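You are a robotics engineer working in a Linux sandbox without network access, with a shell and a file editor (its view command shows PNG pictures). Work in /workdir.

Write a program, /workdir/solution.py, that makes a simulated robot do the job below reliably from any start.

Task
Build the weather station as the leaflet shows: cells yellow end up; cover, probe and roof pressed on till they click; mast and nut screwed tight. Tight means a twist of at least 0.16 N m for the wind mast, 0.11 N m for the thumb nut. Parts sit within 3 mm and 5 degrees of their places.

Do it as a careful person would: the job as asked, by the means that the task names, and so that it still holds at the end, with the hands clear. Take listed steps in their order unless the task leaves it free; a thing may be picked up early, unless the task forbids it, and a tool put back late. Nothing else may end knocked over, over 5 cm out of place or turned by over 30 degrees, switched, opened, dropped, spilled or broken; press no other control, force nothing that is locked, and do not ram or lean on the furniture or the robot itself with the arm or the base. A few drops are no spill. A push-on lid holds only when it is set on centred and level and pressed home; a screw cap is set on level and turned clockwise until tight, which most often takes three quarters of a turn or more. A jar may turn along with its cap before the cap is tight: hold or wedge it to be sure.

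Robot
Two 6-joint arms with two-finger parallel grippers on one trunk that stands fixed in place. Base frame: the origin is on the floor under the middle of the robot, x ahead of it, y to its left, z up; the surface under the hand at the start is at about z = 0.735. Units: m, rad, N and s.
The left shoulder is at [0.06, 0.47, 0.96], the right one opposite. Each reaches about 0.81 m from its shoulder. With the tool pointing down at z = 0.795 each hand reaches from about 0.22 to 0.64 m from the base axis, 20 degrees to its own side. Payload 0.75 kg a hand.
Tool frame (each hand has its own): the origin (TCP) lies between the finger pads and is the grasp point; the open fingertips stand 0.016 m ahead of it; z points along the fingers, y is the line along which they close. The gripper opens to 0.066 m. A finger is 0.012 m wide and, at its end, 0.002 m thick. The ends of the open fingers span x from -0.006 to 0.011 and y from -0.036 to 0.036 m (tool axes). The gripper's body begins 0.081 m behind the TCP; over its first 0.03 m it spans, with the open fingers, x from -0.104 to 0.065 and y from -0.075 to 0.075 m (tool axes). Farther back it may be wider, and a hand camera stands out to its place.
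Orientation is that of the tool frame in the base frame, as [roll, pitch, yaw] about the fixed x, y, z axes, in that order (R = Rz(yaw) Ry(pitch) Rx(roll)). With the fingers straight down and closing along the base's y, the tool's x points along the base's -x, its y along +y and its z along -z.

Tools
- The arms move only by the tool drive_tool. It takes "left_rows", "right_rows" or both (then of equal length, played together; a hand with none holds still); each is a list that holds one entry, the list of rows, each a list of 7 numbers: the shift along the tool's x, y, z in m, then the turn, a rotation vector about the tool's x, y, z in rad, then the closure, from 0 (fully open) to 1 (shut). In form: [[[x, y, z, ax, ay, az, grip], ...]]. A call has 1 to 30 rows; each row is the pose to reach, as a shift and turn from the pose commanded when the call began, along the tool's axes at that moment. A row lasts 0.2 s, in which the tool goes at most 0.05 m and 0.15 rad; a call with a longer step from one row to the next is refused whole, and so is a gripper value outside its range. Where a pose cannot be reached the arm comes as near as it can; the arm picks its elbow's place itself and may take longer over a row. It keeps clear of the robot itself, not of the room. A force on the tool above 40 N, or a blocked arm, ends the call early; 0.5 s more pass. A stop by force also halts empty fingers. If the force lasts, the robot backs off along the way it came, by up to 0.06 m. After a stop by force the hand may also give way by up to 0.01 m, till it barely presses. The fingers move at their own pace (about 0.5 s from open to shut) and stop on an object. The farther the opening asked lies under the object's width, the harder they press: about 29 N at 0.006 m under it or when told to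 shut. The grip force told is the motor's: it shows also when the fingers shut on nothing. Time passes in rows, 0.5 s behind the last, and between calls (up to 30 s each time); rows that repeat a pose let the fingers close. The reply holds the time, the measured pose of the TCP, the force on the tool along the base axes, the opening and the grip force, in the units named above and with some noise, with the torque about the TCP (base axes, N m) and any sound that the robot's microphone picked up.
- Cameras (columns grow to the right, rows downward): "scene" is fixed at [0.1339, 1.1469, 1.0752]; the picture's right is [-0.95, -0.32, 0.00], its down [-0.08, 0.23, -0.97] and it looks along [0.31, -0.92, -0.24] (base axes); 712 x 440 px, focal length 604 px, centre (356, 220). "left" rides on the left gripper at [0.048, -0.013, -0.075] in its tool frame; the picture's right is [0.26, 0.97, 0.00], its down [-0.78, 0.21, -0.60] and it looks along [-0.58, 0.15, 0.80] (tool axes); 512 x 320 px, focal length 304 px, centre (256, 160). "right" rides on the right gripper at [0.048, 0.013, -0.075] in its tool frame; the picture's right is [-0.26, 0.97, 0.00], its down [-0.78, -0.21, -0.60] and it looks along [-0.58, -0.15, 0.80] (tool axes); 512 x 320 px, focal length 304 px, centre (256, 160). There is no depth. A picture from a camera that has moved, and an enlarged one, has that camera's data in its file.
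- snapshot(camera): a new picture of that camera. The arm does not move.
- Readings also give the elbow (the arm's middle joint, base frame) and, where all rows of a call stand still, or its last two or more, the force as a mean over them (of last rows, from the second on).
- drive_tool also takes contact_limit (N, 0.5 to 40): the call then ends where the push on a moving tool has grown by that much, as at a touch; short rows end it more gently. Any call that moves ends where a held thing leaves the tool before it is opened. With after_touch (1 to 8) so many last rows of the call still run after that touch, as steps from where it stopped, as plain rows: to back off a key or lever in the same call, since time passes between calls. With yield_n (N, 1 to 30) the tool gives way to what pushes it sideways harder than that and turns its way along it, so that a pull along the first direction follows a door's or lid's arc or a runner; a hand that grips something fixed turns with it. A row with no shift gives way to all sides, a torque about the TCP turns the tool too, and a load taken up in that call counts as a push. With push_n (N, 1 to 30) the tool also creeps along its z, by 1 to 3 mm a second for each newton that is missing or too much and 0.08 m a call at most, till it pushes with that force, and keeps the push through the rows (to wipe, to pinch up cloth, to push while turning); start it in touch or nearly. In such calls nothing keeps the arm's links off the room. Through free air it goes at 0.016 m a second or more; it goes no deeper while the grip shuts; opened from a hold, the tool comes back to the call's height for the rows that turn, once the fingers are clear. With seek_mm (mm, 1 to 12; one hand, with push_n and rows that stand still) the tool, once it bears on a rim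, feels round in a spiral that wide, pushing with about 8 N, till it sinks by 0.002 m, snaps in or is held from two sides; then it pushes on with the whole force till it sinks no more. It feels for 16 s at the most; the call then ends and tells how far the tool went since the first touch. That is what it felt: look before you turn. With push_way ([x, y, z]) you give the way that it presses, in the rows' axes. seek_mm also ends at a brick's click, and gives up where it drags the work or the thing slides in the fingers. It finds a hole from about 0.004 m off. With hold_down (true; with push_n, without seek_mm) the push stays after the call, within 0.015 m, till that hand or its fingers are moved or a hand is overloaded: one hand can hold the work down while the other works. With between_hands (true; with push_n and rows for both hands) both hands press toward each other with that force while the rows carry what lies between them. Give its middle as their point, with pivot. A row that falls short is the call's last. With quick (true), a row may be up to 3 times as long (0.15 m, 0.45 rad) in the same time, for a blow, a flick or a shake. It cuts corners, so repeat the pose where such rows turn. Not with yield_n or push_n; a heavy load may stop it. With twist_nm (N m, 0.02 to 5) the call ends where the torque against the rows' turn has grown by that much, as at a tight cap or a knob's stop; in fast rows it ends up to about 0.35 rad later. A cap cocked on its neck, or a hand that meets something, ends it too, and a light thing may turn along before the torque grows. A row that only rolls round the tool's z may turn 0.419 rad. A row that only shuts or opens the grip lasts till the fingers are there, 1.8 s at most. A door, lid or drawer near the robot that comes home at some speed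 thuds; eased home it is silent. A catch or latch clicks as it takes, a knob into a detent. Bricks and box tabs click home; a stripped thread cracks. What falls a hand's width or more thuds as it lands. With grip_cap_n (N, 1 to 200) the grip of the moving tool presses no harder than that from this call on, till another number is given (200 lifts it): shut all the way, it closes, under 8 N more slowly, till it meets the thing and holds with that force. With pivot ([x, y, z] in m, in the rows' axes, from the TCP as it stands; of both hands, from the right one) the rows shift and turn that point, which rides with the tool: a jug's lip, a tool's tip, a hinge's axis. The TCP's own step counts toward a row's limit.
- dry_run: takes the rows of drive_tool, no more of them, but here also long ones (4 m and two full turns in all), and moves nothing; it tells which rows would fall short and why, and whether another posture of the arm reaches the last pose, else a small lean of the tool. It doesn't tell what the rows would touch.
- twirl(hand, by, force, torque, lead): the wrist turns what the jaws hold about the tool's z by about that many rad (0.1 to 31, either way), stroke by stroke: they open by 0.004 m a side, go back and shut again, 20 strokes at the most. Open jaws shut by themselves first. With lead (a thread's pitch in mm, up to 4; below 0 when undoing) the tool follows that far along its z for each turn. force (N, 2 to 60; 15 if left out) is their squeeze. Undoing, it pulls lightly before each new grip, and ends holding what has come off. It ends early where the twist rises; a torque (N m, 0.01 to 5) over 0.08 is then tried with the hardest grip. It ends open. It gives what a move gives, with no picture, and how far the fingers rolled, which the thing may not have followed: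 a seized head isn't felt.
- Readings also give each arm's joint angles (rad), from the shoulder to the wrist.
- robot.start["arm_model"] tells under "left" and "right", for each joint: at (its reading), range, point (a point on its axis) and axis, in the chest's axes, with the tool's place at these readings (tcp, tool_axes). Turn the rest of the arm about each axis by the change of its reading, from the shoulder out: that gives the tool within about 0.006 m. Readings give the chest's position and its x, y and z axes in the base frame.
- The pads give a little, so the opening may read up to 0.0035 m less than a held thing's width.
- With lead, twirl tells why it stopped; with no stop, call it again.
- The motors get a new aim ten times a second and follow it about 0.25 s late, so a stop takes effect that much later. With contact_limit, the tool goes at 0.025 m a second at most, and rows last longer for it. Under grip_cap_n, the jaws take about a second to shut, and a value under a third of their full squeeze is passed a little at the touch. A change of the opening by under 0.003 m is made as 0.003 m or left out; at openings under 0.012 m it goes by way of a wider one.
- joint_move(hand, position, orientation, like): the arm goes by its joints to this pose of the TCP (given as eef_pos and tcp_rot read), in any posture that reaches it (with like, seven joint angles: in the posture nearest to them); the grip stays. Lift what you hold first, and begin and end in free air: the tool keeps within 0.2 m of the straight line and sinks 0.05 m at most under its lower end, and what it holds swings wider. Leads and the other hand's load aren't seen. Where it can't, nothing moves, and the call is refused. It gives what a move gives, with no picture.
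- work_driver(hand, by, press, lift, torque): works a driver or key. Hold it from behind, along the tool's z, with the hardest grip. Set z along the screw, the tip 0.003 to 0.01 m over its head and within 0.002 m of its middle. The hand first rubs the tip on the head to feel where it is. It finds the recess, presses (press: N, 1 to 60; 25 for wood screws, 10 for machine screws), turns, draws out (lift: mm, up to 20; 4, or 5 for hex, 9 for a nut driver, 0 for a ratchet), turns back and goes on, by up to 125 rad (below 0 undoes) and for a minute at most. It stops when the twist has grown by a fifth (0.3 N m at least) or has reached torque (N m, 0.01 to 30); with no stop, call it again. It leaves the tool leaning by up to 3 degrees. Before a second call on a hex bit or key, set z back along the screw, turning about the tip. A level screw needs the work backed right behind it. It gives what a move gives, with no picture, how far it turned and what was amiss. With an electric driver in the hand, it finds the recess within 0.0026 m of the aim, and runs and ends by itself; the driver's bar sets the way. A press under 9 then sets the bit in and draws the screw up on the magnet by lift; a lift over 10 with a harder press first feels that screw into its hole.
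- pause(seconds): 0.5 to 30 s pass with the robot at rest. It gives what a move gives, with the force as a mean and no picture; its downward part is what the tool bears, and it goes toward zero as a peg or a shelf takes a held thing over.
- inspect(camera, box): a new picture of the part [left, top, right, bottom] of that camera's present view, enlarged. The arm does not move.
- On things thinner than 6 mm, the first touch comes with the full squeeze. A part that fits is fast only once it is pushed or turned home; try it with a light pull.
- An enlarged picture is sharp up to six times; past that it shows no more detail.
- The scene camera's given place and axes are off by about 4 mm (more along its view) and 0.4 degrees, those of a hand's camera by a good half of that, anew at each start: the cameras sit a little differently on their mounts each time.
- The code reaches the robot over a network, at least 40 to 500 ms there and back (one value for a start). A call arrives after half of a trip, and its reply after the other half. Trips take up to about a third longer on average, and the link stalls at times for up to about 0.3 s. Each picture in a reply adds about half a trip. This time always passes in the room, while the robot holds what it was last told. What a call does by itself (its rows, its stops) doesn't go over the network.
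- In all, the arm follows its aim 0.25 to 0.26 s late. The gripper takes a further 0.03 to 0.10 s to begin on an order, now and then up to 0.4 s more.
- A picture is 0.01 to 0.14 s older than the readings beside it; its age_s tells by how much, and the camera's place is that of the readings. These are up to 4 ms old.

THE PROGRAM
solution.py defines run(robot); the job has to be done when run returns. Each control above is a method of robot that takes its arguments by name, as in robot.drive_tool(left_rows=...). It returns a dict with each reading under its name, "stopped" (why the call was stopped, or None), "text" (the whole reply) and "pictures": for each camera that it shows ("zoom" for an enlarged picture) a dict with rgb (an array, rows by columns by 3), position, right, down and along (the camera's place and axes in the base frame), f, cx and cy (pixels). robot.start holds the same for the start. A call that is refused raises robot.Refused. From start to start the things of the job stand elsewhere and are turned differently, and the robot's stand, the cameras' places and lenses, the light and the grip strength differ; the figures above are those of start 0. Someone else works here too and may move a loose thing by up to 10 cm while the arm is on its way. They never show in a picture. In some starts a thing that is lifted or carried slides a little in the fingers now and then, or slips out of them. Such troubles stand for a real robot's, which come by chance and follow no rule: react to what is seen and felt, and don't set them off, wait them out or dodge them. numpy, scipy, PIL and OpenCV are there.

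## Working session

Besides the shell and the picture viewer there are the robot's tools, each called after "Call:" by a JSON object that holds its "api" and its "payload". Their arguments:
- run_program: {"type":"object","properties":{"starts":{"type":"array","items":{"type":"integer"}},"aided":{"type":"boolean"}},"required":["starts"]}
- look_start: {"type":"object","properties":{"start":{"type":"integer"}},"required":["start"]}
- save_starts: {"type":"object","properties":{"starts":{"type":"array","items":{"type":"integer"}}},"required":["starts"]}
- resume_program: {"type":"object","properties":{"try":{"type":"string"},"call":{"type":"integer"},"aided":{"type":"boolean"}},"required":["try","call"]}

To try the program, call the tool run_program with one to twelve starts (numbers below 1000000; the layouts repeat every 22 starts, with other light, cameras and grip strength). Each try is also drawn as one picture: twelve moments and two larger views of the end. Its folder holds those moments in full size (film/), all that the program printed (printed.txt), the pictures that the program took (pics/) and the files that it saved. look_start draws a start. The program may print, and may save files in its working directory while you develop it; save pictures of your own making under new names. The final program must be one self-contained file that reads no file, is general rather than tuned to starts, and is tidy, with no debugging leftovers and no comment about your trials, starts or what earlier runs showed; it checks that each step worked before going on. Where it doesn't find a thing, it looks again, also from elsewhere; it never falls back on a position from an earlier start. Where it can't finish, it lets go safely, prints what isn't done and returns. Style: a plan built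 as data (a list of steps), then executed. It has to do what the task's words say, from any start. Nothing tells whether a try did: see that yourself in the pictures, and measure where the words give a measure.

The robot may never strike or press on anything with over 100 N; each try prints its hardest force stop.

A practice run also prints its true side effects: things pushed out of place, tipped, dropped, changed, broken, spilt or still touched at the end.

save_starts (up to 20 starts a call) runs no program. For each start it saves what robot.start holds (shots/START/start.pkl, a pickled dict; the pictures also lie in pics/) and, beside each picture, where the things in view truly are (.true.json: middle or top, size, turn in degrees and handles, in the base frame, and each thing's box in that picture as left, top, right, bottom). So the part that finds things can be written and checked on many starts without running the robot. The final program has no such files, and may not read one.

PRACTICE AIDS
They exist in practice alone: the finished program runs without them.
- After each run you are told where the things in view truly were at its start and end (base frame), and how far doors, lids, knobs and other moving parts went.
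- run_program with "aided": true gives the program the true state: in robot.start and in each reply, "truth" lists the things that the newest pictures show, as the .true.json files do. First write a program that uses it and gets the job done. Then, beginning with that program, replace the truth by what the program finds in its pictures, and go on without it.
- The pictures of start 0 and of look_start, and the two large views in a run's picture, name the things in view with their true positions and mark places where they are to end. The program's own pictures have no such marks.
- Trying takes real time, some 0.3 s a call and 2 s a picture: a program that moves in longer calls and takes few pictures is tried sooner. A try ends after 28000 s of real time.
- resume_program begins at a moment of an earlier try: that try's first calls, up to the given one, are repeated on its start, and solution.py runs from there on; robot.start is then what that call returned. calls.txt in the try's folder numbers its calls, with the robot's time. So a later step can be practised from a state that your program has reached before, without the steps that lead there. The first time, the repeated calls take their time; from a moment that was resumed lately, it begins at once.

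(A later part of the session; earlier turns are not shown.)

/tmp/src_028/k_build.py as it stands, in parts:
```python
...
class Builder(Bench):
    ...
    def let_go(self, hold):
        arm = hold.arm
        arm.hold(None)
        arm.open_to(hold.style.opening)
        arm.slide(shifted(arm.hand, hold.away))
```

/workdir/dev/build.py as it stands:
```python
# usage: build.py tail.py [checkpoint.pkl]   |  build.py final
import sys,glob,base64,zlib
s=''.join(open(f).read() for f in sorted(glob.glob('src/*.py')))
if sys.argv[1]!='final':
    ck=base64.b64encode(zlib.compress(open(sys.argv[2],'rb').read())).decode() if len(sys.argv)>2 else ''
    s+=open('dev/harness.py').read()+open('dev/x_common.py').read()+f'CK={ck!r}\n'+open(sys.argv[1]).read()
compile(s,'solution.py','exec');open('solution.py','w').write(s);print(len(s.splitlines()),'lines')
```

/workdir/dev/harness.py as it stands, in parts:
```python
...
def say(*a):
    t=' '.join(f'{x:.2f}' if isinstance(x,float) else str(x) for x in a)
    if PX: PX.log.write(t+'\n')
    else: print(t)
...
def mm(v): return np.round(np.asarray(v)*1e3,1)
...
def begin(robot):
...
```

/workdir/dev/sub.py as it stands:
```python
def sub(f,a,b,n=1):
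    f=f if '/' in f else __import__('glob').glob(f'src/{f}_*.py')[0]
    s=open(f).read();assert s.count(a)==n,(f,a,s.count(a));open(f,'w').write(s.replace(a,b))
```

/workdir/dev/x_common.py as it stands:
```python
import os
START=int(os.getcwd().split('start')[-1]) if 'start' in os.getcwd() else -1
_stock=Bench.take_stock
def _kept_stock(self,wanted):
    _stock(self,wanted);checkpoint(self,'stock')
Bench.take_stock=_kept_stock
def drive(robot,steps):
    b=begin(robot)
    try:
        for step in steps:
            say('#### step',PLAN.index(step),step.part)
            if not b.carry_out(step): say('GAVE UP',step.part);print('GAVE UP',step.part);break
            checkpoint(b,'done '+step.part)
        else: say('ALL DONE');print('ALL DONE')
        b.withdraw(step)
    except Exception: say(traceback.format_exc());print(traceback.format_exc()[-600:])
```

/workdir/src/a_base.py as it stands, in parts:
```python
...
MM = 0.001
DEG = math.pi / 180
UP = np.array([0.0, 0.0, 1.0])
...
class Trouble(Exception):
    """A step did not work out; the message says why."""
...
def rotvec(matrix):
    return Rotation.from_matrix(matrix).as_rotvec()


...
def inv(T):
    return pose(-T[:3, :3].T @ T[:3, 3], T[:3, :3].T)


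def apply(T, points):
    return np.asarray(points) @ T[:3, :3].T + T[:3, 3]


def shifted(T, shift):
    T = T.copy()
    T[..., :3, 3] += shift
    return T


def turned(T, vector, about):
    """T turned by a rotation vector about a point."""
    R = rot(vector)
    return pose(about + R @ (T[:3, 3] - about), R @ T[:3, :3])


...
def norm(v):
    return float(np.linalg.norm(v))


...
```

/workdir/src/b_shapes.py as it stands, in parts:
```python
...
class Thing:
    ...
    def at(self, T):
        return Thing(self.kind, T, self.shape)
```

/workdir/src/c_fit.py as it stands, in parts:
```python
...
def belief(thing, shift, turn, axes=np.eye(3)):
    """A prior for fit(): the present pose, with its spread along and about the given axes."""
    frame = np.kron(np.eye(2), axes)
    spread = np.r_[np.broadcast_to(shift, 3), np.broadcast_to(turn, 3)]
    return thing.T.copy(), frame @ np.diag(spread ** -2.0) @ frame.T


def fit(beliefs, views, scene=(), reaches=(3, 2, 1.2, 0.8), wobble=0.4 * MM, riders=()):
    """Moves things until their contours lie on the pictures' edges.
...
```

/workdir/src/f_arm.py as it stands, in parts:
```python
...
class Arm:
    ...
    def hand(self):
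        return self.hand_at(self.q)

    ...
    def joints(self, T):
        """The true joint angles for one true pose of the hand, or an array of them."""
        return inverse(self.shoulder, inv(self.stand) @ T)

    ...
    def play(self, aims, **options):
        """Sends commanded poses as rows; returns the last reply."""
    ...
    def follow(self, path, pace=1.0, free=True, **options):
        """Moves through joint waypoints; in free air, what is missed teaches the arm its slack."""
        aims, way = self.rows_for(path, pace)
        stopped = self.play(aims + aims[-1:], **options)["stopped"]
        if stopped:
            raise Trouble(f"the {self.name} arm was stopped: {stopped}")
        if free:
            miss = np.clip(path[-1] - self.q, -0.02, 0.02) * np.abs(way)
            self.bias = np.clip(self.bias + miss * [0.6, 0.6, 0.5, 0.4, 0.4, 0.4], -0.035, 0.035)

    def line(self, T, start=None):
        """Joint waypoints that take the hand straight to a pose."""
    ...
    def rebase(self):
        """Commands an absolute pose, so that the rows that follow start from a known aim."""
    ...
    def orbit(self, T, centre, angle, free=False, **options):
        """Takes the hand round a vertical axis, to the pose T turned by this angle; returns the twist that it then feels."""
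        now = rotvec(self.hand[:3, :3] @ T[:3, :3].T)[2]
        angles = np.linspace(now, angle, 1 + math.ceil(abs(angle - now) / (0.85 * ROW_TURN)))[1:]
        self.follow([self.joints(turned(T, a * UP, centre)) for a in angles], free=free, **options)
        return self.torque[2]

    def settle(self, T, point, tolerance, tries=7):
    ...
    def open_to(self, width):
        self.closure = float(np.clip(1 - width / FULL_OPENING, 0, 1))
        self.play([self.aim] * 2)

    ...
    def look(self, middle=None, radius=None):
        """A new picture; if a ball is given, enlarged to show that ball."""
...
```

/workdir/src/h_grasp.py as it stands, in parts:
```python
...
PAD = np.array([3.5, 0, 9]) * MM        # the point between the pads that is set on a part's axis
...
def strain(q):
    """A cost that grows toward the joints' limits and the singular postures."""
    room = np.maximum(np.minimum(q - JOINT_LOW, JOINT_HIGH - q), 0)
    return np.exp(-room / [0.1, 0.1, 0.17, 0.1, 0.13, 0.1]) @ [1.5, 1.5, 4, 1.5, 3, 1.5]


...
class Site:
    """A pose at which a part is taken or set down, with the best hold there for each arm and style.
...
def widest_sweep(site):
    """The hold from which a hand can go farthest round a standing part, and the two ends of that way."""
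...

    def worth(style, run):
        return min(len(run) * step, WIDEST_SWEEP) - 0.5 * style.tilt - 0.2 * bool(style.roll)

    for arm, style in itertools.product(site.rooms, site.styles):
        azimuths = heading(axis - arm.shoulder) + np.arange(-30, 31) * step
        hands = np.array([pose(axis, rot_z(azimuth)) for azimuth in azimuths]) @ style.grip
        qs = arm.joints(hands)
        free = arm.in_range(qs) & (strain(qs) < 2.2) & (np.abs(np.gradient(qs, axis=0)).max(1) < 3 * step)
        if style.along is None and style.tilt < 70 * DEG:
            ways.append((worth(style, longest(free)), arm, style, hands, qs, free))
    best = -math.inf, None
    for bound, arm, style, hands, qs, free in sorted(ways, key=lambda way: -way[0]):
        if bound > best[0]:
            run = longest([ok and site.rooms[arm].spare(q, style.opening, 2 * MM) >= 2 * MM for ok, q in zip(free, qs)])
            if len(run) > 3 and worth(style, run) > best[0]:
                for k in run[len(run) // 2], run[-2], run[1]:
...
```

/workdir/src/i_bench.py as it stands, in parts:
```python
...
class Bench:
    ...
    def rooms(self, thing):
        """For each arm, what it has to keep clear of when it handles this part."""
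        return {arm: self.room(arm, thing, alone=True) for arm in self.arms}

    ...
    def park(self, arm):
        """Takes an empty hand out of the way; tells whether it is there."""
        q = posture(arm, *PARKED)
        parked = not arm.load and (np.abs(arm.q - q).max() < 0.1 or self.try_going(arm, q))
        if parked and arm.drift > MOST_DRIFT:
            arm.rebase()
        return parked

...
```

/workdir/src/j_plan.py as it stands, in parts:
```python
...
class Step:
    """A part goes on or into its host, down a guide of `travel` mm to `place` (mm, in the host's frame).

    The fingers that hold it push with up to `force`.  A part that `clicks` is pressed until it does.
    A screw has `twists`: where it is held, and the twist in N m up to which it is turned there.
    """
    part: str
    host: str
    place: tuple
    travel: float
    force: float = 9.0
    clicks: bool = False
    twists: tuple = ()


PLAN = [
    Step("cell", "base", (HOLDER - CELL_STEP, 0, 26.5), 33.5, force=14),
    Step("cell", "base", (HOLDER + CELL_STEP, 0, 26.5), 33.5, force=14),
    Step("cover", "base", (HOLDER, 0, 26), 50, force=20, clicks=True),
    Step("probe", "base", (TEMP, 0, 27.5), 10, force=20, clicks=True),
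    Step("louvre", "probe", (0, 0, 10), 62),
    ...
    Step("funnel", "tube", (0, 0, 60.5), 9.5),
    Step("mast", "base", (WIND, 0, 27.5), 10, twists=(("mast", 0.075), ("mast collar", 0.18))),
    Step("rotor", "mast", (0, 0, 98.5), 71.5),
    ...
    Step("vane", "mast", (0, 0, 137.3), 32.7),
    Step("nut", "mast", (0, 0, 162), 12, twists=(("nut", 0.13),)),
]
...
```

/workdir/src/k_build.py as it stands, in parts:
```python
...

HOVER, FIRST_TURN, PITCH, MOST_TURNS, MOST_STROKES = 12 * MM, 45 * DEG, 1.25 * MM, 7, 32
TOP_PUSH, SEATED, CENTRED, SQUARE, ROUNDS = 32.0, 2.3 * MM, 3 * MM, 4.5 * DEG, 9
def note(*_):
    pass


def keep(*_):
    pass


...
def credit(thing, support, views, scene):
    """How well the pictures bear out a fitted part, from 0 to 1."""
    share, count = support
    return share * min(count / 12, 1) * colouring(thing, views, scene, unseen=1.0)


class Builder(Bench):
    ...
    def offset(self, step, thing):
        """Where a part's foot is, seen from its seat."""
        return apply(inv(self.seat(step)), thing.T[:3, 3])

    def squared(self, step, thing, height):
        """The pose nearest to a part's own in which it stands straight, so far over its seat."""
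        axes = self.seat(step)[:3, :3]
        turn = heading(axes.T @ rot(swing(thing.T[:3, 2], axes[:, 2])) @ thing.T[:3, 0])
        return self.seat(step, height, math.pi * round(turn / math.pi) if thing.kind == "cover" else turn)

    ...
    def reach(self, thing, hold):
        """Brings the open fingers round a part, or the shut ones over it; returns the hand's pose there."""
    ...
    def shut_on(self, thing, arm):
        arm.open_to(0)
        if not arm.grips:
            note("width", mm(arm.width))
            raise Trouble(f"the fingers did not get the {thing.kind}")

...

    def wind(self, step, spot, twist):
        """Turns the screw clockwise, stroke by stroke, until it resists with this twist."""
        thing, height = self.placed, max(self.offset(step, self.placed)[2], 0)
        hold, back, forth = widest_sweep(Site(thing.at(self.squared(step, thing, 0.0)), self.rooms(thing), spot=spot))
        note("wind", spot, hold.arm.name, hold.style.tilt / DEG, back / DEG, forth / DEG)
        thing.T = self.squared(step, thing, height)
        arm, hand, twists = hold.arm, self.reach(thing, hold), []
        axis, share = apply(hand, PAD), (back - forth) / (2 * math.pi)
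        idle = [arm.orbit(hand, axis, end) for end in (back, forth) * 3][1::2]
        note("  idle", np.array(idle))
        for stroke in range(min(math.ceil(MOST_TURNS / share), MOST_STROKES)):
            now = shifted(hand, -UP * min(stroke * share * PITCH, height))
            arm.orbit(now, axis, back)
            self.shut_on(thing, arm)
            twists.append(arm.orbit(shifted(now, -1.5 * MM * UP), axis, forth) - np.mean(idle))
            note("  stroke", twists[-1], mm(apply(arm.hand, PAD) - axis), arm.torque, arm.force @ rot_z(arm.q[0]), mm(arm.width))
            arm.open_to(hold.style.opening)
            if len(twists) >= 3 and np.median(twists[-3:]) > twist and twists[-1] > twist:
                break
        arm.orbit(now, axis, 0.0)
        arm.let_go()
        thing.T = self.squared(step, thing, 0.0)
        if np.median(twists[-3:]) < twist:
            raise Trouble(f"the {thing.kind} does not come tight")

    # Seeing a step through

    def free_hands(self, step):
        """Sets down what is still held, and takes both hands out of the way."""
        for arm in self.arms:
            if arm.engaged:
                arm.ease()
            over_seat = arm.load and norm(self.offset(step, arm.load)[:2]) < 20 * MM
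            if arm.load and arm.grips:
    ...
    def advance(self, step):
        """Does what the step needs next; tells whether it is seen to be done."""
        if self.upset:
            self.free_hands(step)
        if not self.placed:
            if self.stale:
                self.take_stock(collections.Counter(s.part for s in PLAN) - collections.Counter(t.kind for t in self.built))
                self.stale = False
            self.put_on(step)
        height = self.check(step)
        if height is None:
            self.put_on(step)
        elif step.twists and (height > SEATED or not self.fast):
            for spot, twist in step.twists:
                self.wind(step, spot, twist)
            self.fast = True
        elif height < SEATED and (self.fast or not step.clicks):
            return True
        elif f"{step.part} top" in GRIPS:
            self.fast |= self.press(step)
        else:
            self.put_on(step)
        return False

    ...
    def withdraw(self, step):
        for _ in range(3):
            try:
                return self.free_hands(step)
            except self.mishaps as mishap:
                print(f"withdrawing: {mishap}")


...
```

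```bash
cd /workdir; for s in 2 7 5; do echo $s; grep -v swoop runs/037_start$s/log.txt | cut -c1-200 | sed -e 's/(\(0\...\)[0-9]*,/(\1/'; done
```

```text
2
base [0.46, 0.76]
stock 16 {} [('cell', np.float64(0.35))]
== checkpoint 87 stock real=195 cpu=33 sim=139
E left norm [-0.53  0.61  1.08 -0.55  0.95 -2.13] (0.89 105) [-0.5 -0.5  0.2]mm [-0.  -0.  -0.2]deg
E left q2 [-0.93  0.95  0.94  0.97  1.41  2.14] (0.96 107) [-0.1 -0.5 -0.1]mm [-0.  -0.  -0.1]deg
E left q2 [-0.29  1.07  0.89 -1.16  1.26 -1.75] (0.66 79) [-0.5 -0.1 -0.2]mm [ 0.  -0.  -0.4]deg
E left q2 [ 0.08  1.15  0.86 -1.37  1.88 -0.75] (0.69 69) [-0.5 -2.4 -0.1]mm [ 0.  -0.  -0.2]deg
E left q3 [-0.38  0.78  0.67 -0.71  1.65 -1.33] (0.93 123) [-0.6 -0.5  0.4]mm [-0.  -0.  -0.2]deg
E left q3 [-0.87  0.88  0.51  0.74  1.95  1.43] (0.98 112) [ 1.9 -0.2  0.2]mm [ 0.  -0.  -0.2]deg
E left q3 [-0.92  0.92  0.4   0.7   1.69  2.03] (0.92 101) [ 1.6 -5.6  0.3]mm [ 0.  -0.  -0.7]deg
E left both [-0.86  1.13  0.41  0.69  1.72  1.67] (0.83 83) [ 1.3 -5.9  0.5]mm [ 0.  -0.  -0.8]deg
E left q5 [-1.01  0.8   0.81  0.8   1.93  0.92] (0.78 86) [ 0.6 -0.  -0. ]mm [-0.  -0.  -0.1]deg
E left q5 [-0.58  0.35  1.98  1.54  0.25  1.24] (0.94 71) [ 1.5 -0.2  0.6]mm [ 0.  -0.   0.1]deg
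E left q6 [-0.65  0.28  1.56  0.3   0.64  2.88] (0.97 119) [-0.1 -0.1  0.2]mm [-0. -0.  0.]deg
E left q4 [-0.63  0.28  2.05 -2.21  0.53 -0.03] (0.81 77) [ 0.6 -1.1  0.1]mm [-0.  -0.   0.1]deg
E left norm [-0.68  0.36  1.41 -0.25  0.68 -2.3 ] (0.95 125) [-0.8 -0.5 -0. ]mm [-0.  -0.  -0.1]deg
E right norm [0.67 0.58 1.15 0.49 0.74 2.19] (0.97 105) [-0.6 -0.2  0.3]mm [-0. -0. -0.]deg
E right q2 [ 1.07  0.96  0.94 -1.08  0.78 -1.95] (0.86 95) [ 0.8  1.1 -0.1]mm [ 0. -0. -0.]deg
E right q2 [ 1.09  1.07  0.9  -1.41  0.61 -1.09] (0.81 78) [ 0.9  1.3 -0.1]mm [-0.  -0.  -0.2]deg
E right q2 [ 1.16  1.14  0.85 -1.49  0.91 -1.17] (0.70 54) [ 0.8  0.8 -0.1]mm [ 0.  -0.  -0.1]deg
E right q3 [ 0.91  0.8   0.69 -0.4   1.01 -2.7 ] (0.97 105) [-0.   0.2  0.1]mm [-0.  -0.  -0.1]deg
E right q3 [ 0.97  0.9   0.51 -0.47  1.14 -2.69] (0.96 115) [0.4 1.  0.1]mm [-0.  0.  0.]deg
E right q3 [ 0.97  0.97  0.38 -0.58  1.35 -2.42] (0.96 83) [0.9 1.  0.3]mm [ 0.  -0.   0.1]deg
E right both [0.94 1.12 0.44 0.03 0.62 2.89] (0.92 91) [-0.2  1.   0. ]mm [-0.  -0.   0.2]deg
E right q5 [ 1.15  0.87  0.78 -0.92  1.56 -1.18] (0.73 72) [1.  0.5 0.1]mm [ 0.  -0.  -0.1]deg
E right q5 [0.8  0.67 1.3  0.75 0.26 2.03] (0.97 126) [-0.4  0.7 -0. ]mm [ 0. -0. -0.]deg
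E right q6 [0.8  0.57 1.34 0.02 0.36 2.91] (0.96 123) [-0.3  0.4  0.3]mm [ 0.   0.  -0.1]deg
E right q4 [ 0.53  0.64  2.    2.2   1.04 -0.61] (0.62 56) [ 1.  1. -0.]mm [ 0. -0.  0.]deg
E right norm [0.81 0.45 1.43 0.04 0.33 2.88] (0.96 124) [-0.   0.3  0.1]mm [ 0.  -0.  -0.1]deg
7
base [0.45, 0.77]
stock 16 {} [('cell', np.float64(0.44)), ('cell', np.float64(0.42))]
== checkpoint 87 stock real=180 cpu=33 sim=123
E left norm [-0.31  0.6   1.09 -0.76  1.53 -0.88] (0.89 104) [-0.8 -0.7  0.3]mm [ 0.   0.  -0.1]deg
E left q2 [-0.4   0.96  0.93 -1.17  1.29 -0.99] (0.86 89) [ 0.  -1.1  0.5]mm [-0.  -0.  -0.1]deg
E left q2 [-1.08  1.07  0.91  1.18  1.19  2.13] (0.80 100) [0.6 0.4 0. ]mm [-0.  -0.  -0.1]deg
E left q2 [-1.14  1.13  0.85  1.32  1.02  2.21] (0.77 71) [0.1 0.1 0.4]mm [-0.  -0.   0.1]deg
E left q3 [-0.69  0.8   0.68 -0.33  0.99 -2.56] (0.98 105) [ 0.4 -1.2  0.4]mm [-0.  -0.  -0.1]deg
E left q3 [-0.96  0.89  0.53  0.64  1.4   2.11] (0.93 90) [ 1.5 -0.4  0.3]mm [-0.  -0.   0.1]deg
E left q3 [-0.47  0.97  0.37 -0.71  1.69 -1.47] (0.75 97) [10.9  1.1  0.3]mm [ 0.  -0.  -0.1]deg
E left both [-1.02  1.12  0.45  0.77  1.44  1.64] (0.92 89) [ 1.7 -0.3  0.5]mm [-0.  -0.   0.1]deg
E left q5 [-1.13  0.95  0.8   1.    1.94  0.89] (0.72 67) [0.3 0.3 0. ]mm [ 0.  -0.  -0.1]deg
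E left q5 [-0.67  0.55  1.61  0.35  0.25  2.8 ] (0.86 112) [2.1 1.5 0.4]mm [-0.  -0.   0.3]deg
E left q6 [-0.6   0.24  1.74 -0.04  0.26  2.91] (0.96 108) [1.3 1.4 0.3]mm [-0.   0.   0.2]deg
E left q4 [-0.34  0.44  2.06 -2.2   0.75 -0.56] (0.86 100) [ 0.8 -0.8  0.3]mm [-0.   0.   0.1]deg
E left norm [-0.56  0.36  1.42 -0.52  0.79 -1.92] (0.98 114) [-0.1 -0.3  0.3]mm [ 0.  0. -0.]deg
E right norm [ 0.89  0.59  1.11 -0.34  0.62 -2.73] (0.97 114) [-0.1  0.5  0. ]mm [0.  0.  0.1]deg
E right q2 [ 1.25  0.95  0.96 -1.42  0.93 -1.67] (0.71 58) [0.  0.3 0.1]mm [ 0.  -0.   0.1]deg
E right q2 [ 1.28  1.05  0.9  -1.34  1.48 -0.93] (0.71 64) [ 0.4 -0.3  0.2]mm [-0.  -0.   0.2]deg
E right q2 [ 1.12  1.13  0.83 -1.38  0.8  -2.08] (0.75 91) [-0.1  0.1  0. ]mm [-0.  -0.   0.1]deg
E right q3 [0.74 0.79 0.66 0.12 1.01 2.8 ] (0.96 128) [0.  0.5 0.1]mm [ 0. -0. -0.]deg
E right q3 [ 0.94  0.89  0.49 -0.35  1.12 -2.91] (0.97 121) [0.1 0.4 0.1]mm [-0.  0.  0.]deg
E right q3 [0.68 0.98 0.39 0.37 1.16 2.5 ] (0.96 124) [0.3 0.8 0.1]mm [ 0.  -0.  -0.1]deg
E right both [0.85 1.08 0.49 0.25 0.81 2.48] (0.97 99) [-0.1  0.5  0.1]mm [-0.  0. -0.]deg
E right q5 [ 1.31  0.89  0.97 -1.12  1.73 -0.74] (0.78 90) [ 0.5 -0.1  0.1]mm [-0.  -0.   0.1]deg
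E right q5 [0.87 0.72 1.3  1.64 0.25 0.84] (0.79 64) [-0.3 -0.3 -0.1]mm [-0. -0. -0.]deg
E right q6 [ 0.98  0.81  0.9  -0.17  0.5   2.9 ] (0.98 98) [ 0.   0.2 -0.2]mm [-0. -0. -0.]deg
E right q4 [ 1.21  0.7   1.64 -2.2   0.85 -1.16] (0.74 78) [-0.2 -0.4 -0. ]mm [-0.  -0.   0.1]deg
E right norm [0.76 0.38 1.45 0.21 0.47 2.49] (0.97 125) [0.1 0.4 0.1]mm [ 0. -0.  0.]deg
5
base [0.49, 0.81]
stock 16 {} [('cell', np.float64(0.5)), ('cell', np.float64(0.47))]
== checkpoint 87 stock real=193 cpu=32 sim=141
E left norm [-0.76  0.6   1.09 -0.36  0.75 -2.11] (0.98 123) [-0.3 -1.   0.1]mm [-0.   0.  -0.1]deg
E left q2 [-1.02  0.95  0.95  1.04  0.57  2.05] (0.87 73) [ 0.9 -1.  -0.1]mm [-0.  -0.  -0.1]deg
E left q2 [-0.4   1.07  0.89 -1.14  1.13 -1.57] (0.98 83) [-0.9 -1.   0.2]mm [-0.  -0.  -0.2]deg
E left q2 [-1.13  1.15  0.84  1.37  1.17  1.65] (0.72 65) [ 0.9 -0.3  0.1]mm [-0. -0.  0.]deg
E left q3 [-0.92  0.79  0.68  0.47  1.08  2.61] (0.97 108) [ 0.1 -0.9  0.3]mm [-0.  0. -0.]deg
E left q3 [-0.95  0.92  0.51  0.57  1.26  2.52] (0.94 103) [ 0.6 -0.9  0.3]mm [-0.  0.  0.]deg
E left q3 [-0.74  0.98  0.38 -0.32  1.15 -2.35] (0.97 128) [-0.5 -1.1  0.2]mm [-0.   0.  -0.1]deg
E left both [-1.2   1.12  0.42  1.06  1.37  1.89] (0.74 60) [ 1.2 -0.6  0.1]mm [ 0.  -0.   0.2]deg
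E left q5 [-0.05  0.94  1.33 -1.26  1.73  0.32] (0.79 53) [-1.1 -6.1  0.1]mm [ 0.   0.  -0.1]deg
E left q5 [-0.79  0.54  1.53  0.72  0.26  2.41] (0.94 112) [ 0.2 -0.6  0.6]mm [-0.   0.  -0.1]deg
E left q6 [-0.77  0.85  1.01 -0.24  0.47 -2.9 ] (0.89 101) [-0.1 -0.7  0.4]mm [-0.  -0.  -0.1]deg
E left q4 [-0.51  0.36  2.13 -2.2   0.81  0.21] (0.73 88) [ 0.7 -2.9 -0.1]mm [-0. -0. -0.]deg
E left norm [-0.86  0.44  1.4   0.09  0.45 -2.71] (1.0, 130) [ 0.  -1.3  0.1]mm [-0. -0. -0.]deg
E right norm [0.37 0.6  1.1  0.75 1.12 1.81] (0.96 112) [ 0.7 -0.   0.2]mm [-0.  -0.  -0.1]deg
E right q2 [ 0.98  0.95  0.94 -0.91  0.95 -1.83] (0.92 78) [ 0.1 -0.1  0.8]mm [ 0. -0.  0.]deg
E right q2 [ 1.11  1.07  0.9  -1.27  1.47 -1.44] (0.71 48) [ 2.3 -0.8 -0.3]mm [ 0.   0.  -0.4]deg
E right q2 [ 1.01  1.14  0.86 -1.26  1.47 -1.95] (0.93 130) [ 1.  -0.5  0.2]mm [-0.  -0.  -0.1]deg
E right q3 [ 0.87  0.79  0.69 -0.7   1.56 -1.86] (0.96 102) [ 0.2 -0.6  0.2]mm [-0.  0. -0.]deg
E right q3 [0.64 0.87 0.52 0.51 1.26 1.95] (0.97 107) [0.3 0.2 0.3]mm [ 0. -0. -0.]deg
E right q3 [ 0.96  0.95  0.43 -0.56  1.27 -2.48] (0.90 83) [ 0.2 -0.5  0.2]mm [ 0.  0. -0.]deg
E right both [ 0.96  1.09  0.49 -0.82  1.5  -1.93] (0.84 66) [ 0.  -0.8  0.4]mm [-0.  0.  0.]deg
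E right q5 [0.08 0.9  0.8  1.02 1.88 0.61] (0.88 91) [0.4 0.6 0. ]mm [-0.  -0.  -0.1]deg
E right q5 [ 0.6   0.13  2.06 -1.48  0.26 -1.24] (0.98 68) [ 0.9  0.2 -0.3]mm [ 0. -0. -0.]deg
E right q6 [0.66 0.44 1.54 0.11 0.34 2.89] (0.92 114) [ 0.2 -0.2  0.3]mm [-0.   0.  -0.1]deg
E right q4 [ 0.92  0.47  1.97 -2.19  0.7  -0.82] (0.76 79) [ 1.1 -0.   0.3]mm [ 0.  -0.   0.1]deg
E right norm [0.43 0.34 1.45 0.71 0.92 1.54] (0.98 103) [0.2 0.  0.2]mm [-0.  0. -0.]deg
```

```bash
cd /workdir
cp -r src dev/src_037; cat dev/sub.py; python3 - <<'E'
exec(open('dev/sub.py').read())
sub('f','''        stopped = self.play(aims + aims[-1:], **options)["stopped"]
        if stopped:
            raise Trouble(f"the {self.name} arm was stopped: {stopped}")
        if free:
            miss = np.clip(path[-1] - self.q, -0.02, 0.02) * np.abs(way)
            self.bias = np.clip(self.bias + miss * [0.6, 0.6, 0.5, 0.4, 0.4, 0.4], -0.035, 0.035)
''','''        stopped = self.play(aims + aims[-1:], **options)["stopped"]
        if stopped and "torque" not in stopped:
            raise Trouble(f"the {self.name} arm was stopped: {stopped}")
        if free:
            miss = np.clip(path[-1] - self.q, -0.02, 0.02) * np.abs(way)
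            self.bias = np.clip(self.bias + miss * [0.6, 0.6, 0.5, 0.4, 0.4, 0.4], -0.035, 0.035)
        return bool(stopped)
''')
sub('f','''        """Moves through joint waypoints; in free air, what is missed teaches the arm its slack."""''','''        """Moves through joint waypoints; tells whether a twist stopped it.

        In free air, what is missed teaches the arm its slack.
        """''')
sub('f','''to the pose T turned by this angle; returns the twist that it then feels."""''','''to the pose T turned by this angle; tells whether a twist stopped it."""''')
sub('f','''        self.follow([self.joints(turned(T, a * UP, centre)) for a in angles], free=free, **options)
        return self.torque[2]
''','''        return self.follow([self.joints(turned(T, a * UP, centre)) for a in angles], free=free, **options)
''')
sub('h','(strain(qs) < 2.2)','(strain(qs) < 1.6)')
s=open('src/k_build.py').read()
i=s.index('    def wind(');j=s.index('    # Seeing a step through')
s=s[:i]+'''    def sight(self, arm):
        """Finds the screw between the open fingers anew; where it has moved, the whole station has."""
        thing, before, views, scene = self.placed, self.placed.T, [arm.look()], self.scene(arm)
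        prior = belief(thing, (2.5 * MM, 2.5 * MM, 0.6 * MM), 0.001)
        support = fit({thing: prior}, views, scene, (6, 4, 2.5, 1.5, 0.8), 0.3 * MM)[thing]
        shift = thing.T[:3, 3] - before[:3, 3]
        note("  sight", support, credit(thing, support, views, scene), mm(shift))
        if credit(thing, support, views, scene) < 0.2:
            thing.T = before
            keep("sight_" + thing.kind, views, [thing], scene)
            raise Trouble(f"the {thing.kind} does not show between the fingers")
        thing.T = shifted(before, shift * UP)
        for part in [self.base] + self.built:
            part.T = shifted(part.T, shift * (1 - UP))

    def wind(self, step, spot, twist, turns):
        """Turns the screw clockwise in strokes; tells whether it came to resist with this twist within so many turns.

        Strokes with open fingers teach the arm its slack at both ends, and the twist of its own friction.
        """
        thing, height = self.placed, np.clip(self.offset(step, self.placed)[2], 0, step.travel * MM)
        hold, back, forth = widest_sweep(Site(thing.at(self.squared(step, thing, 0.0)), self.rooms(thing), spot=spot))
        note("wind", spot, hold.arm.name, hold.style.tilt / DEG, back / DEG, forth / DEG, mm(height))
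        thing.T, arm = self.squared(step, thing, height), hold.arm
        self.park(arm)
        self.reach(thing, hold)
        slack, idle, firm = {back: arm.bias, forth: arm.bias}, [], []

        def swing_open(end):
            arm.bias = slack[end]
            arm.orbit(thing.T @ hold.grip, thing.T[:3, 3], end, free=True)
            slack[end] = arm.bias

        while len(firm) * (back - forth) < turns * 2 * math.pi and sum(firm[-3:]) + any(firm[-1:]) < 3 + XTRA * (sum(firm) < 6):
            swing_open(back)
            self.sight(arm)
            pads = apply(thing.T @ hold.grip, PAD)
            miss = apply(arm.hand, PAD) - pads
            if len(idle) < 3 or norm(miss) > STRAY:
                swing_open(forth)
                idle.append(arm.torque[2])
                note("  idle", mm(miss), arm.torque[2], mm(apply(arm.hand, PAD) - pads))
                if len(idle) > len(firm) + 9:
                    raise Trouble(f"the fingers cannot follow the {thing.kind}")
                continue
            self.shut_on(thing, arm)
            axis, arm.bias = pads + arm.hand[:3, 1] * (arm.hand[:3, 1] @ (arm.hand[:3, 3] - pads)), slack[forth]
            h0 = arm.hand
            level = twist + XTRA * 0.04 * max(sum(firm) - 1, 0)
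            stopped = arm.orbit(shifted(arm.hand, -MM * UP), axis, forth - back, twist_nm=level)
            firm.append(stopped or arm.torque[2] - np.median(idle) > twist)
            note("  STROKE", len(firm), level, "STOP" if stopped else "", "FIRM" if firm[-1] else "", f"a={rotvec(arm.hand[:3, :3] @ h0[:3, :3].T)[2] / DEG:.0f}", arm.torque[2] - np.median(idle), "miss", mm(miss), "end", mm(apply(arm.hand @ inv(h0), axis) - axis), mm(arm.width), "h", mm(self.offset(step, thing)[2]))
            arm.open_to(hold.style.opening)
            if stopped:
                arm.rebase()
        swing_open(back)
        arm.orbit(thing.T @ hold.grip, thing.T[:3, 3], 0.0)
        arm.let_go()
        return sum(firm[-3:]) + firm[-1] >= 3

'''+s[j:]
s=s.replace('''            for spot, twist in step.twists:
                self.wind(step, spot, twist)
            self.fast = True
''','''            self.fast = [self.wind(step, *stage) for stage in step.twists][-1]
''')
s=s.replace("HOVER, FIRST_TURN, PITCH, MOST_TURNS, MOST_STROKES = 12 * MM, 45 * DEG, 1.25 * MM, 7, 32","HOVER, FIRST_TURN, STRAY = 12 * MM, 45 * DEG, 3.5 * MM\nXTRA = 2")
open('src/k_build.py','w').write(s)
sub('j','(("mast", 0.075), ("mast collar", 0.18))','(("mast", 0.12, 5.5), ("mast collar", 0.2, 1.5))')
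sub('j','(("nut", 0.13),)','(("nut", 0.14, 9),)')
sub('j','where it is held, and the twist in N m up to which it is turned there.','where it is held, the twist in N m up to which it is turned there, and the most turns.')
E
sed -i 's/XTRA \* 0.04/bool(XTRA) * 0.04/' src/k_build.py
cat > dev/t_parts.py <<'E'
def run(robot): drive(robot,[PLAN[k] for k in (11,12,13,14,15)])
E
python3 dev/build.py dev/t_parts.py; python3 dev/lint.py
```

```text
def sub(f,a,b,n=1):
    f=f if '/' in f else __import__('glob').glob(f'src/{f}_*.py')[0]
    s=open(f).read();assert s.count(a)==n,(f,a,s.count(a));open(f,'w').write(s.replace(a,b))
2340 lines
unused ['MOTION', 'START', 'WANT', 'WAYS', '_', 'field', 'run', 'sys', 'wrap']
unused methods []
unknown attrs []
```

```bash
cd /workdir; cat > dev/t_r.py <<'E'
def run(robot):
    b=begin(robot)
    try:
        step=PLAN[11];b.placed=b.built[-1]
        for k in range(3):
            if b.advance(step):break
        b.withdraw(step)
    except Exception: say(traceback.format_exc());print(traceback.format_exc()[-300:])
E
python3 dev/build.py dev/t_r.py runs/032_start2/ck127.pkl
```

```text
2347 lines
```

Call:
{"api": "resume_program", "payload": {"try": "032_start2", "call": 127}}

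```text
start 2: the program ran to its end; ended at 634 s after 134 calls; force stops 0; side effects: station mast is still touched; picture: runs/038_start2/film.png
truly, at the start (base frame, m): penlight cell middle [0.688, 0.356, 0.769], turned -11.0 degrees; penlight cell middle [0.526, 0.564, 0.76], turned 20.0 degrees; shield louvre middle [0.436, 0.295, 0.75], turned -105.0 degrees; shield louvre middle [0.393, 0.416, 0.75], turned -166.0 degrees; shield louvre middle [0.435, 0.192, 0.75], turned -101.0 degrees; shield louvre middle [0.395, 0.113, 0.75], turned -8.0 degrees; rain tube middle [0.413, 0.005, 0.779], turned -129.0 degrees; rain funnel middle [0.474, -0.16, 0.76], turned -101.0 degrees; cup rotor middle [0.649, -0.34, 0.752], turned 10.0 degrees; spacer ring middle [0.49, -0.365, 0.739], turned 108.0 degrees; wind vane middle [0.615, -0.229, 0.764], turned -10.0 degrees; cell cover middle [0.582, 0.314, 0.758], turned 98.0 degrees; temperature probe middle [0.63, 0.315, 0.786], turned -90.0 degrees; shield roof middle [0.665, 0.54, 0.751], turned -112.0 degrees; wind mast middle [0.54, -0.125, 0.834], turned -90.0 degrees; thumb nut middle [0.51, -0.29, 0.752], turned 70.0 degrees
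truly, at the end (base frame, m): penlight cell middle [0.689, 0.355, 0.769], turned -11.0 degrees; penlight cell middle [0.526, 0.564, 0.76], turned 20.0 degrees; shield louvre middle [0.437, 0.294, 0.75], turned -105.0 degrees; shield louvre middle [0.394, 0.415, 0.75], turned -166.0 degrees; shield louvre middle [0.436, 0.191, 0.75], turned -101.0 degrees; shield louvre middle [0.396, 0.112, 0.75], turned -8.0 degrees; rain tube middle [0.414, 0.004, 0.779], turned -128.0 degrees; rain funnel middle [0.475, -0.161, 0.76], turned -100.0 degrees; cup rotor middle [0.65, -0.341, 0.752], turned 10.0 degrees; spacer ring middle [0.49, -0.365, 0.739], turned 108.0 degrees; wind vane middle [0.616, -0.23, 0.764], turned -10.0 degrees; cell cover middle [0.583, 0.313, 0.758], turned 98.0 degrees; temperature probe middle [0.631, 0.314, 0.786], turned -90.0 degrees; shield roof middle [0.666, 0.54, 0.751], turned -111.0 degrees; wind mast middle [0.541, 0.064, 0.856], turned -114.0 degrees; thumb nut middle [0.511, -0.291, 0.752], turned 70.0 degrees
                 ~~~~~~~~~^^^^^^^^^^^^^^
  File "solution.py", line 2159, in wind
    self.sight(arm)
    ~~~~~~~~~~^^^^^
  File "solution.py", line 2134, in sight
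    raise Trouble(f"the {thing.kind} does not show between the fingers")
<run_path>.Trouble: the mast does not show between the fingers
```

```bash
cd /workdir; grep -vE "swoop|twist_nm|joint_move|'hand'" runs/038_start2/log.txt | cut -c1-160 | sed -e 's/(\(0\...\)[0-9]*,/(\1/'
```

```text
resumed left [ 0.2 -0.2  0.2]mm [ 0.1  0.  -0. ]deg 65.90
resumed right [-0.2 -0.1  0.1]mm [0. 0. 0.]deg 29.80
  track (0.75 105) base [ 0.  -0.1 -0.1]mm [ 0.  -0.   0.2]deg host [ 0.  -0.1 -0.1]mm [ 0.  -0.   0.2]deg
check mast 0.72 [0.72 0.69 0.47] [-0.6 -0.1  1. ] 0.06
wind mast left 20.00 60.00 -60.00 0.00
pre (0.87 43) 0.88 [-0.4 -0.2 -0.1]mm [ 0. -0.  0.]deg
  sight (0.82 51) 0.82 [ 0.8 -0.1  0.1]
  idle [-1.6 -1.1 -1.8] 0.10 [ 1.3  2.6 -1.7]
  sight (0.87 56) 0.88 [-0.1 -0.4  0.2]
  idle [-0.4 -0.3 -0.8] -0.06 [ 2.5  0.6 -2. ]
  sight (0.83 54) 0.83 [-0.1  0.6  0.1]
  idle [ 0.3  0.1 -1.5] 0.08 [0.8 0.4 1.2]
  sight (0.82 53) 0.83 [-0.1 -2.2 -0. ]
  STROKE 1 0.12   a=-120 0.07 miss [-0.8  0.9 -0.5] end [-0.7 -1.1 -0.4] 16.70 h 0.40
  sight (0.84 54) 0.84 [-0.5 -0.1  0. ]
  STROKE 2 0.12 STOP FIRM a=-35 -0.13 miss [ 0.2 -0.8  1.1] end [-0.3  3.1 -0.3] 16.70 h 0.40
  sight (0.84 54) 0.84 [-0.1 -0.4  0. ]
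  STROKE 3 0.12 STOP FIRM a=-31 -0.16 miss [ 1.2 -0.1 -0.1] end [-0.2  3.2 -0.8] 16.70 h 0.40
  sight (0.93 59) 0.94 [0.5 0.4 0.1]
  STROKE 4 0.16 STOP FIRM a=-40 -0.18 miss [ 0.8 -0.2  1.3] end [-0.6  2.5 -0.4] 16.70 h 0.50
  sight (0.84 53) 0.84 [ 0.3 -0.   0.2]
  STROKE 5 0.20   a=-120 0.08 miss [-0.4  0.2 -0.3] end [-0.9 -1.2 -0.3] 16.70 h 0.60
  sight (0.81 52) 0.81 [0.3 0.9 0.1]
  STROKE 6 0.20   a=-120 0.05 miss [-0.6  0.6  0.3] end [-1.7 -2.6 -0.4] 16.70 h 0.70
  sight (0.85 54) 0.86 [-0.1 -1.1  0.1]
  STROKE 7 0.20   a=-120 0.05 miss [-0.5 -0.1 -1.7] end [-1.3 -2.1 -0.7] 16.70 h 0.80
  sight (0.92 59) 0.92 [ 0.3 -0.1  0.2]
  STROKE 8 0.20   a=-120 0.04 miss [-0.5  0.6 -0.6] end [-2.1 -2.  -0.4] 16.70 h 1.00
  sight (0.90 58) 0.91 [-0.4 -0.1  0.3]
  STROKE 9 0.20   a=-120 -0.01 miss [ 1.   1.2 -1.8] end [-1.4 -1.3 -0.6] 16.70 h 1.30
  sight (0.93 58) 0.94 [-0.1 -0.2  0.3]
  STROKE 10 0.20   a=-120 0.04 miss [-0.5  0.4  0.6] end [-1.4 -2.5 -0.5] 16.70 h 1.60
  sight (0.96 62) 0.97 [-0.2 -0.6  0.2]
  STROKE 11 0.20   a=-120 -0.13 miss [ 0.1 -0.1 -2. ] end [-0.4 -1.2 -0.5] 16.70 h 1.80
  sight (0.95 61) 0.95 [ 0.2 -0.7  0. ]
  STROKE 12 0.20   a=-120 0.06 miss [1.  0.3 0.2] end [-0.6 -1.1 -0.4] 16.70 h 1.90
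  sight (0.93 60) 0.79 [ 0.1 -0.8 -0.2]
  STROKE 13 0.20   a=-120 -0.10 miss [-1.9 -0.6  0.2] end [-0.6 -1.2 -0.6] 16.70 h 1.60
  sight (0.98 62) 0.98 [ 0.2 -1.  -0.1]
  STROKE 14 0.20  FIRM a=-119 0.25 miss [-1.2 -0.5  0.6] end [-1.1 -2.9 -0.6] 16.70 h 1.50
  sight (1.0, 62) 1.00 [-0.2 -4.3 -0. ]
  STROKE 15 0.24  FIRM a=-120 0.17 miss [0.6 3.1 0.3] end [-1.2 -3.1 -0.3] 16.50 h 1.50
  sight (0.95 58) 0.95 [-0.5  1.1 -0.1]
  idle [ 0.9 -1.7  4.7] 0.07 [-0.2 -0.1  0.7]
  sight (0.95 61) 0.95 [ 0.1  0.9 -0.2]
  STROKE 16 0.28  FIRM a=-120 0.18 miss [-0.1 -0.9  1.3] end [-1.6 -5.3 -0.4] 16.50 h 1.10
wind mast collar left 51.00 9.00 -12.00 1.10
pre (0.52 26) 0.33 [0.1 0.3 0.3]mm [ 0. -0.  0.]deg
  sight (0.62 22) 0.30 [ 1.4 -3.6  0. ]
  idle [ 0.7  4.7 -1.2] 0.25 [ 2.5  3.1 -1.6]
  sight (0.54 19) 0.26 [-1.1 -1.1  0. ]
  idle [ 4.4  5.7 -1.2] 0.30 [ 3.6  4.  -1.2]
  sight (0.54 19) 0.27 [-1.2 -0.3 -0. ]
  idle [ 6.1  5.7 -0.5] 0.11 [ 3.6  4.6 -0.3]
  sight (0.37 14) 0.19 [-1.8 -0.2 -0. ]
Traceback (most recent call last):
  File "solution.py", line 2345, in run
    if b.advance(step):break
       ~~~~~~~~~^^^^^^
  File "solution.py", line 2218, in advance
    self.fast = [self.wind(step, *stage) for stage in step.twists][-1]
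                 ~~~~~~~~~^^^^^^^^^^^^^^
  File "solution.py", line 2159, in wind
    self.sight(arm)
    ~~~~~~~~~~^^^^^
  File "solution.py", line 2134, in sight
    raise Trouble(f"the {thing.kind} does not show between the fingers")
<run_path>.Trouble: the mast does not show between the fingers
```

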